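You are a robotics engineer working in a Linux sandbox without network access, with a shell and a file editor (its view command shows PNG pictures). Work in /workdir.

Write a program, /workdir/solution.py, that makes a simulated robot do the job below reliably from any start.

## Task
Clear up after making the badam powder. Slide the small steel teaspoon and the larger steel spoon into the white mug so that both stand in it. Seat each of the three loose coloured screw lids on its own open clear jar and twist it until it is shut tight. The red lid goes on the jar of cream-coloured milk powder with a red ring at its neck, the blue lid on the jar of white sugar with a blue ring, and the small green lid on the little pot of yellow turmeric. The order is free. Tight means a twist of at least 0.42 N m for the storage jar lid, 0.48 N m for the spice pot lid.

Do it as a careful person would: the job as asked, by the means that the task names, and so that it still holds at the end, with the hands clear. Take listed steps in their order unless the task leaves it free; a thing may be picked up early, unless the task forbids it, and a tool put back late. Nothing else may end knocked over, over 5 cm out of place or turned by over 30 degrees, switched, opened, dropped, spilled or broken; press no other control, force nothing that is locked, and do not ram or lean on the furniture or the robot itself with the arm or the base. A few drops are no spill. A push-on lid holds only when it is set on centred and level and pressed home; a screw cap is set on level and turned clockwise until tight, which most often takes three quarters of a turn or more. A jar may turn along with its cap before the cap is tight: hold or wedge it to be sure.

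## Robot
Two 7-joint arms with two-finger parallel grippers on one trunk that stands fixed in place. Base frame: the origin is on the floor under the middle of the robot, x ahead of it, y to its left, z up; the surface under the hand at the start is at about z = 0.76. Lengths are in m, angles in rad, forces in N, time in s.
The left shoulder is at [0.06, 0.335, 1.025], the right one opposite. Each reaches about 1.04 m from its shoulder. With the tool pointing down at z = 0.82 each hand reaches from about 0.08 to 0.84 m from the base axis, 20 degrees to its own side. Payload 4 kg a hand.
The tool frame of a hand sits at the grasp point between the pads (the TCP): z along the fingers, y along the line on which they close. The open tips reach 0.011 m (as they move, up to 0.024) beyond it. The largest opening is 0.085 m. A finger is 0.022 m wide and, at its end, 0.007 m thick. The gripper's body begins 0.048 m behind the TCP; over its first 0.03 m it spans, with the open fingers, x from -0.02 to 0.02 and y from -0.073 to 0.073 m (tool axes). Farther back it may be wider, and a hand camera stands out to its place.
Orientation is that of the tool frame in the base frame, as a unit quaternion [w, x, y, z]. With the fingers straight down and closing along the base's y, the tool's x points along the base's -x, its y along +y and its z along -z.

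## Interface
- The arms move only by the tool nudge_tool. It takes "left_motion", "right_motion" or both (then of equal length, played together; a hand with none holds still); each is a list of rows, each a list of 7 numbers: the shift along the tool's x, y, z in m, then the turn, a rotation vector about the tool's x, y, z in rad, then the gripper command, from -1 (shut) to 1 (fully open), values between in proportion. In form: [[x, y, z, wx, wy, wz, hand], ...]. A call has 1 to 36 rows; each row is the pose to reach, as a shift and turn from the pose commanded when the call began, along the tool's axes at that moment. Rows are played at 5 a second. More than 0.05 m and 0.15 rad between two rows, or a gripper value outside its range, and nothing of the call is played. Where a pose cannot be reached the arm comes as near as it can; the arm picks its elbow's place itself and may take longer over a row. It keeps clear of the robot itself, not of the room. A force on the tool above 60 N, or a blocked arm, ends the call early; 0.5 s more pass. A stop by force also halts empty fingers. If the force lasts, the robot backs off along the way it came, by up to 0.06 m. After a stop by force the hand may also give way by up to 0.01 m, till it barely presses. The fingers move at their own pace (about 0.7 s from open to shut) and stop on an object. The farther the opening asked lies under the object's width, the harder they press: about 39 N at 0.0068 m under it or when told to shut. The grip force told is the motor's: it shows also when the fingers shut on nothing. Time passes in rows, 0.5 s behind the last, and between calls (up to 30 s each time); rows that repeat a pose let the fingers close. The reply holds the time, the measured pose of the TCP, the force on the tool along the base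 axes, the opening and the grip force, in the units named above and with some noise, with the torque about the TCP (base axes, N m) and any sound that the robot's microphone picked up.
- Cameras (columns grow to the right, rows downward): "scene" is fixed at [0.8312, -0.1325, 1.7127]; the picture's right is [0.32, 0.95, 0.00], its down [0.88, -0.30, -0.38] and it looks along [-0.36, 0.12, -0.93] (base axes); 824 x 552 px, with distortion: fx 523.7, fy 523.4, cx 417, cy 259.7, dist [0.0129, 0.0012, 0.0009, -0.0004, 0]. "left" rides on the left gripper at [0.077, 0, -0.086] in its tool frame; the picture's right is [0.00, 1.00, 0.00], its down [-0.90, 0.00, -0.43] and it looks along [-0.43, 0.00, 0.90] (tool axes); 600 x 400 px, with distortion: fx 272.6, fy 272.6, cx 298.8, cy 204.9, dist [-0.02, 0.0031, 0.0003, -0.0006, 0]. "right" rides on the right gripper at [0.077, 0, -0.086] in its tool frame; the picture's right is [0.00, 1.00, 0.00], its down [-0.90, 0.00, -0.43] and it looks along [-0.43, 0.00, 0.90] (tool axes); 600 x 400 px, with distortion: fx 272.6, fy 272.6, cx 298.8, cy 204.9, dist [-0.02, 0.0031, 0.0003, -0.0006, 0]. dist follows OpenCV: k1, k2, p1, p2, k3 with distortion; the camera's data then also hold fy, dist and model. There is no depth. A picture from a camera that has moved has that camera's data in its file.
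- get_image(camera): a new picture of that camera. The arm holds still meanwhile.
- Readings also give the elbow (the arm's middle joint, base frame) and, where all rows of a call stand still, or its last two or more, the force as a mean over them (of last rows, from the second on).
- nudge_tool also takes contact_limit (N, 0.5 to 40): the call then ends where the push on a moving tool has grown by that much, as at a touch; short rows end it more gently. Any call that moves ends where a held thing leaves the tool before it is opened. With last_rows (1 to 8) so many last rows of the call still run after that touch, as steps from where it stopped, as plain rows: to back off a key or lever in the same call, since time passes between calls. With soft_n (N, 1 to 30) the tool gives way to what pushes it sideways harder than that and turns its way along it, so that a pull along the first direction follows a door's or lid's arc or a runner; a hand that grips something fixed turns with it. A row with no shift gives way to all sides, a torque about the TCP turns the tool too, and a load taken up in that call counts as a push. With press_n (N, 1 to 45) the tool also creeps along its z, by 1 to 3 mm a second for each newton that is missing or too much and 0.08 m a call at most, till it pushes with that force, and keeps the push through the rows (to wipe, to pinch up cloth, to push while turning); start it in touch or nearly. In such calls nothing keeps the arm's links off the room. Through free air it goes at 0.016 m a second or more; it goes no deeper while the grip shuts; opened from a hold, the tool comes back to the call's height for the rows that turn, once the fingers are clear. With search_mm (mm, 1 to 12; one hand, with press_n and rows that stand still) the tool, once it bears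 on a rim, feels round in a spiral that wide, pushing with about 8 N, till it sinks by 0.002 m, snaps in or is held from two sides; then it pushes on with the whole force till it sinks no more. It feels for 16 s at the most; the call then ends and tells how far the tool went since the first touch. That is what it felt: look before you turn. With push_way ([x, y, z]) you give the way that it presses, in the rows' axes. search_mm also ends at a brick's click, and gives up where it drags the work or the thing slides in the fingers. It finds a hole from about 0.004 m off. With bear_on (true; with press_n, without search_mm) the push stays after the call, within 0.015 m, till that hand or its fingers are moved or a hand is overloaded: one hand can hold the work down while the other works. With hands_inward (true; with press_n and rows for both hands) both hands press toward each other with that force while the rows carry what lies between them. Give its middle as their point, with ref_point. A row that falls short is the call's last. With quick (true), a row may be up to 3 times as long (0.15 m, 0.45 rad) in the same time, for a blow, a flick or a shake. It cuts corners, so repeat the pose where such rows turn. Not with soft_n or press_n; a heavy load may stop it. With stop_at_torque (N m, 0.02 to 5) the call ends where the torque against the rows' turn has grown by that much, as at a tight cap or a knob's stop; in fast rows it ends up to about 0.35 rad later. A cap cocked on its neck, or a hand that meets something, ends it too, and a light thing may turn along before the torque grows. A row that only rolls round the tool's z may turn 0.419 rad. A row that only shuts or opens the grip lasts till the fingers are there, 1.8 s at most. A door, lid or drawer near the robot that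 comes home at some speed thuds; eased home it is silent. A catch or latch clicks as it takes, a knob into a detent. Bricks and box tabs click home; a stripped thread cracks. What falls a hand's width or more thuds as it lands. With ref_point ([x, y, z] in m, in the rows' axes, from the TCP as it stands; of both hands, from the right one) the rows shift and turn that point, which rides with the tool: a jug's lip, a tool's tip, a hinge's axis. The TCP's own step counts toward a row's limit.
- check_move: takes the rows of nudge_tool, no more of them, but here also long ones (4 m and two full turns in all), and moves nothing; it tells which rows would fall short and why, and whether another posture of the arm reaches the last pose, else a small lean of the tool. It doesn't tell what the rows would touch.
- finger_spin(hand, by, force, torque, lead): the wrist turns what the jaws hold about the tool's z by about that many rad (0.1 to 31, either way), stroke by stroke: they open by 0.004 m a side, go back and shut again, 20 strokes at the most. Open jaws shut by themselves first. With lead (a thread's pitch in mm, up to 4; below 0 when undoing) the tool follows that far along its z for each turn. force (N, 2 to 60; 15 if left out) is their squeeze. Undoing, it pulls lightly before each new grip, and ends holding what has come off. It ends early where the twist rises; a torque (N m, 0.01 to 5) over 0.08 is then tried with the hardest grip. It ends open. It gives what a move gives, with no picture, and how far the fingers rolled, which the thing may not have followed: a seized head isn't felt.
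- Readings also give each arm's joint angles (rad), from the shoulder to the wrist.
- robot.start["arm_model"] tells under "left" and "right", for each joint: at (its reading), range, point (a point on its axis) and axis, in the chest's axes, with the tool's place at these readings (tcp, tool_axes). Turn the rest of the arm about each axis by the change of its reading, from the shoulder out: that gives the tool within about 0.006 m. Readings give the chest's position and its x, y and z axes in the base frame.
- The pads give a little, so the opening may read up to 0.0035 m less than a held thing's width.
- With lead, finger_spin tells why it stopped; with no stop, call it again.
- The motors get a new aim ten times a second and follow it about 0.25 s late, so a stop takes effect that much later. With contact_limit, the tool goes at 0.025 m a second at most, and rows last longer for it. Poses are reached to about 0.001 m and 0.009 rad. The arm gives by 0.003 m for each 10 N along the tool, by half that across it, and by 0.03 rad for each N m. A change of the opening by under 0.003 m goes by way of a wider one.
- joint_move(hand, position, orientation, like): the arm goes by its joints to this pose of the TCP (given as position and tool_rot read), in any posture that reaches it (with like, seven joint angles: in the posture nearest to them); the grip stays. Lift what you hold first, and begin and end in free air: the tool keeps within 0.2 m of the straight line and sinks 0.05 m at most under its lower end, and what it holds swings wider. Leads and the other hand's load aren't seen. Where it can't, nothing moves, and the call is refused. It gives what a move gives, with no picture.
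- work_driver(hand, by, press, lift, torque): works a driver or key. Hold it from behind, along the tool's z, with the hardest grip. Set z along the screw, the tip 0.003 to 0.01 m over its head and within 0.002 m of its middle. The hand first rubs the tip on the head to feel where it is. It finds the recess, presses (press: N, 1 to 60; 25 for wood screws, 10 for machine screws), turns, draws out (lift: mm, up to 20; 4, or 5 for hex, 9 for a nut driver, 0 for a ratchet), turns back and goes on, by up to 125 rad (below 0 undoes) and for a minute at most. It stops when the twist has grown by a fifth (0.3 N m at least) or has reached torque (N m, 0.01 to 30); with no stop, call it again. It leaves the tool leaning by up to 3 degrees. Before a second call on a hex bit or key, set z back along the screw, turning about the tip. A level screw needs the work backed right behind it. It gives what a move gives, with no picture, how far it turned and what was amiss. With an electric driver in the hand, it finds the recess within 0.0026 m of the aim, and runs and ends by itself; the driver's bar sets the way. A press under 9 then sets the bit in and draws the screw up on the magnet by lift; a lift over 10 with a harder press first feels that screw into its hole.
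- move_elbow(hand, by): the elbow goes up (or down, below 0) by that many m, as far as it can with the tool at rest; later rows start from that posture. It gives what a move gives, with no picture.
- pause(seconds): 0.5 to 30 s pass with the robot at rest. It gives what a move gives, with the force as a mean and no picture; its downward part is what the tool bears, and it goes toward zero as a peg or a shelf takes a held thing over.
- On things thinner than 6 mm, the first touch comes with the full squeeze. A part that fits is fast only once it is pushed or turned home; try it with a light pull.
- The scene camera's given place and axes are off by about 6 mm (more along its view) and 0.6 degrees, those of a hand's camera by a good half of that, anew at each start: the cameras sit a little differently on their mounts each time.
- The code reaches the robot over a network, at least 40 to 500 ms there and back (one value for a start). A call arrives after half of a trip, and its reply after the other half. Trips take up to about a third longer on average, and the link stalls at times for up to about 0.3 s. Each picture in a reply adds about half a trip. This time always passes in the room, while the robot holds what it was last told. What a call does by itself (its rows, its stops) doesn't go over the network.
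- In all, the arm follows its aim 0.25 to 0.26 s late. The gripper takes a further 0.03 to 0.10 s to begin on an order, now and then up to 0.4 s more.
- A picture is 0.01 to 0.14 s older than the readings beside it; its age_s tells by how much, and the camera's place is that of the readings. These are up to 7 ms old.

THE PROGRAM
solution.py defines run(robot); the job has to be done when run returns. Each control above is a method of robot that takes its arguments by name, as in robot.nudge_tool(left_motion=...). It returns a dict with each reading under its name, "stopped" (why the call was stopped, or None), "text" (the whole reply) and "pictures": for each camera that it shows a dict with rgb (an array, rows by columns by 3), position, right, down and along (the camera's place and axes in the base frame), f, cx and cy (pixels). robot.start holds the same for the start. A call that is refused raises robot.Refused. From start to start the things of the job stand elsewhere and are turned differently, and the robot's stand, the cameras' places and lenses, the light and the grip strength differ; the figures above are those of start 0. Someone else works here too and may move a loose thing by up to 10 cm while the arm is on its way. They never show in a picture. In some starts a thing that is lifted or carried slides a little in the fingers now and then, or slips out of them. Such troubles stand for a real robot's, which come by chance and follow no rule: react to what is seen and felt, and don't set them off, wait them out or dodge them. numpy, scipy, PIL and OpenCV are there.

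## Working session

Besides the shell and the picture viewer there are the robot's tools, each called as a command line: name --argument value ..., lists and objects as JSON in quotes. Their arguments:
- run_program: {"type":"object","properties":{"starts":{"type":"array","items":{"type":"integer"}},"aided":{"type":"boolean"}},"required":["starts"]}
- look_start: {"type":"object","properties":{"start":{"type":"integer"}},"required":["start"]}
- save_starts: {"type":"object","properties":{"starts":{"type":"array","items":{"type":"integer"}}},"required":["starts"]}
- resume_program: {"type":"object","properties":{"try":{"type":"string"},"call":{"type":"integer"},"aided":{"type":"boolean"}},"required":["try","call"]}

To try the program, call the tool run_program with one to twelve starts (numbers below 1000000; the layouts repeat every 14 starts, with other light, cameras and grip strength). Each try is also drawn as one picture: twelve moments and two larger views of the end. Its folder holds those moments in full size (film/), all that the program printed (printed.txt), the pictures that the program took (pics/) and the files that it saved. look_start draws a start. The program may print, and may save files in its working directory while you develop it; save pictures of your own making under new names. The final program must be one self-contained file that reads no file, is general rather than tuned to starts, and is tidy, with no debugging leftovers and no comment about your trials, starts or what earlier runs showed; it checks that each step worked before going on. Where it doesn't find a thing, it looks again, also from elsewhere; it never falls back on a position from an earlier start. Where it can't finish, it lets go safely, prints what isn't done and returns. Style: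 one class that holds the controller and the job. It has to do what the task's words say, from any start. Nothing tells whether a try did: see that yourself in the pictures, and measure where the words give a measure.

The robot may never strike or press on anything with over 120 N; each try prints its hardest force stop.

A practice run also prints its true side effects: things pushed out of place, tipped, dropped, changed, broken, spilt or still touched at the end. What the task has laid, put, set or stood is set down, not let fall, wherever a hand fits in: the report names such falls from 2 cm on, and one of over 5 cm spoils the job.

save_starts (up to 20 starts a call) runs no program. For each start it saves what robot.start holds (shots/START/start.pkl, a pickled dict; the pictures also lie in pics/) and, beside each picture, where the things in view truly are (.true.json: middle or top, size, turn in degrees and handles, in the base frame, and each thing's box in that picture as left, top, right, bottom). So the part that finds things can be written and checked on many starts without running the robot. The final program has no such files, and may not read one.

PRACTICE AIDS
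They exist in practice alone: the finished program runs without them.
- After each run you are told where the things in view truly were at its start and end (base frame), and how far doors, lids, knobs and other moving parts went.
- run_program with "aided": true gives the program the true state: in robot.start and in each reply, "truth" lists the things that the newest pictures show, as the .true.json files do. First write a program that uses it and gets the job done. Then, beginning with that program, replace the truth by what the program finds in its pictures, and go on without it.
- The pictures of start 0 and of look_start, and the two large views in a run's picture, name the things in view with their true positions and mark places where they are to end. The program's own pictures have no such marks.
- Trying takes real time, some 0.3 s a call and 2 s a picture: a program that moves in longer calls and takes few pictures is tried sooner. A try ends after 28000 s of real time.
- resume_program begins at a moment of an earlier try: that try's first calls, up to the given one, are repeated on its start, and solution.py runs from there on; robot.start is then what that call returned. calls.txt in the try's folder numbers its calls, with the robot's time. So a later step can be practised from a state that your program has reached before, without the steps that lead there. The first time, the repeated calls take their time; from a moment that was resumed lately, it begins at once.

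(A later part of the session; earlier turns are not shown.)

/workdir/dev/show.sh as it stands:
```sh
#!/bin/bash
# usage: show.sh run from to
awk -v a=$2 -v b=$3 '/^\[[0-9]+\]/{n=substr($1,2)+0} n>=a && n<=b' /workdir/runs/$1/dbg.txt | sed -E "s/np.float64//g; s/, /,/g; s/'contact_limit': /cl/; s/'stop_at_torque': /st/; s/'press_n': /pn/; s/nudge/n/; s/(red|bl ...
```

```bash
cd /workdir; dev/show.sh 020_start0 19 32 150; dev/show.sh 020_start0 75 110 | grep -v "spot .* err \["; tail -20 runs/020_start0/dbg.txt | cut -c1-150
```

```text
[19] 6.0 joint r p=[ .5224 -.1294 .99 ] y=2.07 pi=.00 F=[-1.1,-.2,.7] T=[-.08,-.01,.02] o=.0855 g=.0 dq=.01
[20] 61.5 n r p=[ .5231 -.1303 .99 ] y=2.07 pi=.00 F=[.6,-.2,.0] T=[.02,.06,-.02] o=.0855 g=.2 
[21] picture right
 spot red lid .13 err [4.5 .1] scores [1. 1.]
[22] 63.9 n r p=[ .4836 -.1191 .8497] y=2.07 pi=-.00 F=[.1,-.1,-.6] T=[-.04,-.02,.0] o=.0855 g=.0 
[23] picture right
 spot red lid .13 err NONE scores [1. .4]
[24] 67.8 n r p=[ .4741 -.1579 .8498] y=.53 pi=-.00 F=[.6,-.4,.2] T=[.02,.0,.04] o=.0855 g=.0 
[25] picture right
 spot red lid .13 err [ .5 -5.6] scores [1. .45]
[26] 71.8 n r p=[ .4841 -.1193 .8492] y=-1.02 pi=.00 F=[-.4,.4,.5] T=[.0,-.01,-.01] o=.0855 g=.0 
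[27] picture right
 spot red lid .13 err [-1.8 -.7] scores [1. .43]
[28] 74.1 n r p=[ .5261 -.1255 .9894] y=-1.02 pi=.00 F=[-.5,.2,.1] T=[-.02,-.02,.01] o=.0855 g=.0 
[29] picture right
 spot red lid .13 err [-3.1 -.1] scores [1. .74]
[30] 8.0 joint r p=[ .3098 -.4527 1.0597] y=.00 pi=.25 F=[.0,-.5,.8] T=[-.01,.02,.02] o=.0855 g=.1 dq=.01
PRINT Setback the red lid did not keep still for the right camera
[31] picture scene
 spot red jar .13 err [-13.5 1.2] scores [.68 1. ]
 spot blue jar .13 err [-13.2 1.7] scores [.8 1. ]
 spot green jar .13 err [-14.3 .5] scores [1. 1.]
 spot red lid .13 err [-15.9 1.2] scores [1. 1.]
 spot blue lid .13 err [-14.1 1.8] scores [1. .74]
 spot green lid .13 err [-15.4 .4] scores [1. 1.]
 spot mug .13 err [-12.8 .6] scores [1. 1.]
 spot teaspoon .13 err [-15. 2.] a-1 scores [.54 .33 .62]
 spot spoon .13 err NONE scores [.36]
[32] 89.5 joint l p=[.5429 .273 .9901] y=1.52 pi=.00 F=[-.7,.3,1.5] T=[-.01,.01,.01] o=.0851 g=.0 dq=.04
[75] 162.1 n l p=[.6833 .2054 .8897] y=1.13 pi=.01 F=[-1.2,.2,5.5] T=[-.12,.19,-.03] o=.08 g=38.5 {pn6} | lid[.682,.203,.882] y-90 t0 in[-3. -. 8.] | jar[.682,.204,.822] y-88 t0
[76] 167.9 joint r p=[.5411 .0614 .9899] y=.79 pi=.95 F=[1.2,-.1,.2] T=[-.03,.01,.03] o=.0855 g=.1 dq=.01 | lid[.682,.203,.882] y-90 t0 | jar[.683,.204,.822] y-88 t0
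[77] 17.3 n r p=[.6311 .1509 .8548] y=.80 pi=1.37 F=[.2,-.8,-.8] T=[.01,-.03,-.03] o=.0855 g=.1 | lid[.682,.203,.882] y-90 t0 | jar[.683,.204,.822] y-88 t0
[78] 171.6 n r p=[.6525 .1724 .8402] y=.80 pi=1.47 F=[.0,-.1,-.4] T=[.0,.07,.0] o=.0855 g=.2 | lid[.682,.203,.882] y-90 t0 | jar[.683,.204,.822] y-88 t0
[79] 172.8 n r p=[.651 .1717 .8431] y=.79 pi=1.47 F=[.4,-.1,-.1] T=[-.01,.02,.01] o=.0855 g=.1 | lid[.682,.203,.882] y-90 t0 | jar[.683,.204,.822] y-88 t0
[80] 174.7 n r p=[.6673 .1877 .8431] y=.80 pi=1.47 F=[.0,.0,-.6] T=[.0,-.01,.02] o=.0855 g=.7 {cl3} | lid[.683,.204,.882] y-90 t1 | jar[.683,.204,.822] y-89 t0 stop
[81] 176.1 n l p=[.682 .2043 .8901] y=1.13 pi=.03 F=[3.6,2.2,-.6] T=[.13,-.1,.04] o=.08 g=38.7 oF=[-3.4,-2.3,.3] oT=.05 oo=.0858 | lid[.681,.202,.883] y-90 t1 | jar[.682,.203,.822] y-89 t1
[82] 182.5 n l p=[.6812 .2012 .8879] y=-1.57 pi=.01 F=[1.7,.5,4.7] T=[.04,.15,.06] o=.08 g=38.3 {st.17,pn5} oF=[-3.7,-.6,-.5] oT=-.04 oo=.0858 | lid[.681,.204,.88] y116 t0 | jar[.682,.203,.822] y-89 t0
[83] 183.7 n l p=[.6824 .2018 .8879] y=-1.57 pi=.01 F=[.1,-1.8,4.7] T=[-.01,.0,.05] o=.08 g=38.6 oF=[-1.0,1.6,1.4] oT=.0 oo=.0852 | lid[.682,.204,.88] y116 t0 | jar[.682,.204,.822] y-90 t0
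[84] 185.1 n l p=[.6824 .2016 .8879] y=-1.57 pi=.01 F=[-.1,.0,.5] T=[-.03,.0,.04] o=.0854 g=.0 oF=[-.3,-.1,-.1] oT=.01 oo=.0852 | lid[.683,.204,.88] y115 t0 | jar[.683,.204,.821] y-90 t0
[85] 186.1 n l p=[.6814 .2034 .9137] y=-1.57 pi=.01 F=[-.5,.1,.3] T=[-.01,.03,-.03] o=.0854 g=.1 oF=[-.5,.5,-.6] oT=.0 oo=.0852 | lid[.683,.204,.88] y115 t0 | jar[.683,.204,.821] y-90 t0
[86] 192.0 n l p=[.6823 .2046 .9103] y=1.13 pi=.01 F=[-.1,-.2,.9] T=[.0,-.01,.03] o=.0854 g=.0 oF=[.1,-.4,-.4] oT=.02 oo=.0852 | lid[.683,.204,.88] y115 t0 | jar[.683,.204,.821] y-90 t0
[87] picture left
[88] 193.3 n l p=[.6817 .2048 .9029] y=1.14 pi=-.01 F=[-.5,.4,.0] T=[.01,.03,.04] o=.0854 g=.0 oF=[.4,.1,-.3] oT=.03 oo=.0852 | lid[.683,.204,.88] y115 t0 | jar[.683,.204,.821] y-90 t0
[89] 194.5 n l p=[.6829 .2059 .9064] y=1.13 pi=-.00 F=[-.3,.1,-.4] T=[-.01,-.01,-.02] o=.0854 g=.2 oF=[-.7,-.3,.7] oT=.0 oo=.0852 | lid[.683,.204,.88] y115 t0 | jar[.683,.204,.821] y-90 t0
[90] 195.9 n l p=[.6819 .2054 .8849] y=1.13 pi=-.00 F=[.2,-.8,.1] T=[-.01,-.02,-.02] o=.0854 g=.0 {cl3} oF=[-.1,.3,-.7] oT=.01 oo=.0852 | lid[.683,.204,.88] y115 t0 | jar[.683,.204,.821] y-90 t0
[91] 197.6 n l p=[.6824 .2048 .8858] y=1.13 pi=-.00 F=[.1,-1.0,2.8] T=[-.03,.04,-.03] o=.0799 g=38.1 oF=[-.3,1.3,-.1] oT=.04 oo=.0852 | lid[.682,.204,.88] y115 t0 | jar[.682,.204,.821] y-90 t0
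[92] 199.2 n l p=[.6799 .2041 .8862] y=1.13 pi=.01 F=[4.9,2.8,-1.4] T=[.06,-.24,-.04] o=.0799 g=38.2 oF=[-6.7,-2.3,1.3] oT=.14 oo=.0856 | lid[.68,.203,.881] y116 t1 | jar[.68,.204,.822] y-90 t1
[93] 203.7 n l p=[.6808 .203 .885 ] y=-.51 pi=.00 F=[1.6,1.0,1.8] T=[.06,.01,-.08] o=.0799 g=38.6 {st.17,pn5} oF=[-1.7,-.2,.5] oT=.1 oo=.0854 | lid[.68,.204,.88] y21 t1 | jar[.681,.204,.822] y-87 t1 stop
[94] 204.9 n l p=[.6813 .2036 .8847] y=-.50 pi=.00 F=[.6,-1.3,1.1] T=[-.07,.04,.03] o=.0799 g=38.4 oF=[-.3,.6,-.6] oT=-.03 oo=.0854 | lid[.681,.204,.879] y22 t0 | jar[.681,.204,.822] y-86 t0
[95] 205.9 n l p=[.6818 .2042 .885 ] y=-.50 pi=.00 F=[.9,-.1,.9] T=[.03,.01,.03] o=.0853 g=.1 oF=[-.4,.1,-.2] oT=.01 oo=.0854 | lid[.681,.204,.879] y22 t0 | jar[.681,.204,.821] y-86 t0
[96] 206.9 n l p=[.6817 .205 .9152] y=-.50 pi=.00 F=[-.4,.1,.4] T=[.02,.01,.03] o=.0853 g=.1 oF=[-.2,.8,-.3] oT=-.03 oo=.0854 | lid[.681,.204,.879] y22 t0 | jar[.681,.204,.821] y-86 t0
[97] 209.2 n l p=[.6813 .2036 .9126] y=-.57 pi=.00 F=[-.4,-.5,-.2] T=[.0,.0,-.02] o=.0853 g=.1 oF=[.8,.3,.2] oT=.02 oo=.0854 | lid[.681,.204,.879] y22 t0 | jar[.681,.204,.821] y-86 t0
[98] picture left
 spot blue jar .13 err NONE scores [1. .39]
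[99] 21.6 n l p=[.6814 .2037 .9126] y=-.57 pi=.00 F=[.2,-.3,.1] T=[.01,.0,.02] o=.0853 g=.1 oF=[1.2,.4,-.1] oT=.0 oo=.0854 | lid[.681,.204,.879] y22 t0 | jar[.681,.204,.821] y-86 t0
[100] 211.3 n r p=[.6644 .1868 .843 ] y=.80 pi=1.47 F=[.7,.3,.0] T=[.01,-.03,.0] o=.0854 g=.0 | lid[.681,.204,.879] y22 t0 | jar[.681,.204,.821] y-86 t0
[101] 212.9 n r p=[.6481 .1712 .8418] y=.79 pi=1.47 F=[-.6,-1.0,.4] T=[.0,.0,-.01] o=.0854 g=.1 | lid[.681,.204,.879] y22 t0 | jar[.681,.204,.821] y-86 t0
[102] 213.7 n l p=[.6814 .2037 .9126] y=-.57 pi=.00 F=[-.2,-.9,.6] T=[.01,.03,-.01] o=.0853 g=.0 oF=[-.4,-.4,-.1] oT=-.03 oo=.0854 | lid[.681,.204,.879] y22 t0 | jar[.681,.204,.821] y-86 t0
[103] 216.5 n r p=[.5397 .059 .9882] y=.79 pi=.95 F=[-1.1,.1,-.1] T=[.04,.0,.01] o=.0854 g=.1 | lid[.681,.204,.879] y22 t0 | jar[.681,.204,.821] y-86 t0
[104] 221.2 joint r p=[ .3094 -.4533 1.0601] y=.00 pi=.25 F=[.6,.1,-.4] T=[-.02,.02,.02] o=.0854 g=.1 dq=.02 | lid[.681,.204,.879] y22 t0 | jar[.681,.204,.821] y-86 t0
[105] 222.8 n l p=[.6812 .2047 .9535] y=-.57 pi=.00 F=[.3,-.3,.6] T=[-.03,-.01,.03] o=.0853 g=.1 | lid[.681,.204,.879] y22 t0 | jar[.681,.204,.821] y-86 t0
PRINT Setback the blue jar is not to be seen where it was
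[106] 223.9 n l p=[.6812 .203 .9931] y=-.57 pi=.00 F=[-.3,-.5,.2] T=[-.03,-.04,-.01] o=.0853 g=.1 | lid[.681,.204,.879] y22 t0 | jar[.681,.204,.821] y-86 t0
[107] 224.9 n l p=[.6812 .2029 .9932] y=-.57 pi=.00 F=[-.4,-.2,-.5] T=[.01,.02,.0] o=.0853 g=.1 | lid[.681,.204,.879] y22 t0 | jar[.681,.204,.821] y-86 t0
[108] 229.1 joint l p=[.3097 .4525 1.0599] y=.00 pi=.25 F=[.0,-.9,-.2] T=[-.01,.0,.0] o=.0853 g=.0 dq=.02 | lid[.681,.204,.879] y22 t0 | jar[.681,.204,.821] y-86 t0
[109] picture scene
 spot spoon .13 err NONE scores [.37]
=== jar green
PRINT Setback no way was found to handle the green lid
[101] 212.9 nudge r p=[0.6481 0.1712 0.8418] y=0.79 pi=1.47 F=[-0.6, -1.0, 0.4] T=[0.0, 0.0, -0.01] o=0.0854 g=0.1  | blue lid [0.681, 0.204, 0.879] y
[102] 213.7 nudge l p=[0.6814 0.2037 0.9126] y=-0.57 pi=0.00 F=[-0.2, -0.9, 0.6] T=[0.01, 0.03, -0.01] o=0.0853 g=0.0  oF=[-0.4, -0.4, -0.1] oT=-0.03 
[103] 216.5 nudge r p=[0.5397 0.059  0.9882] y=0.79 pi=0.95 F=[-1.1, 0.1, -0.1] T=[0.04, 0.0, 0.01] o=0.0854 g=0.1  | blue lid [0.681, 0.204, 0.879] y
[104] 221.2 joint r p=[ 0.3094 -0.4533  1.0601] y=0.00 pi=0.25 F=[0.6, 0.1, -0.4] T=[-0.02, 0.02, 0.02] o=0.0854 g=0.1  dq=0.02 | blue lid [0.681, 0.2
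[105] 222.8 nudge l p=[0.6812 0.2047 0.9535] y=-0.57 pi=0.00 F=[0.3, -0.3, 0.6] T=[-0.03, -0.01, 0.03] o=0.0853 g=0.1  | blue lid [0.681, 0.204, 0.879
PRINT Setback the blue jar is not to be seen where it was
[106] 223.9 nudge l p=[0.6812 0.203  0.9931] y=-0.57 pi=0.00 F=[-0.3, -0.5, 0.2] T=[-0.03, -0.04, -0.01] o=0.0853 g=0.1  | blue lid [0.681, 0.204, 0.8
[107] 224.9 nudge l p=[0.6812 0.2029 0.9932] y=-0.57 pi=0.00 F=[-0.4, -0.2, -0.5] T=[0.01, 0.02, 0.0] o=0.0853 g=0.1  | blue lid [0.681, 0.204, 0.879]
[108] 229.1 joint l p=[0.3097 0.4525 1.0599] y=0.00 pi=0.25 F=[0.0, -0.9, -0.2] T=[-0.01, 0.0, 0.0] o=0.0853 g=0.0  dq=0.02 | blue lid [0.681, 0.204, 
[109] picture scene
     spot red jar 0.13 err [0.1 0.8] scores [0.67 1.  ]
     spot blue jar 0.45 err [-0.2 -0.1] scores [1.   0.99]
     spot green jar 0.13 err [0.5 0.4] scores [1. 1.]
     spot red lid 0.13 err [0.1 0.5] scores [1. 1.]
     spot green lid 0.13 err [0.7 0.2] scores [1. 1.]
     spot mug 0.13 err [0.5 1.5] scores [1. 1.]
     spot teaspoon 0.13 err [0. 2.] a-1 scores [0.54 0.34 0.62]
     spot spoon 0.13 err NONE scores [0.37]
=== jar green
PRINT Setback no way was found to handle the green lid
```

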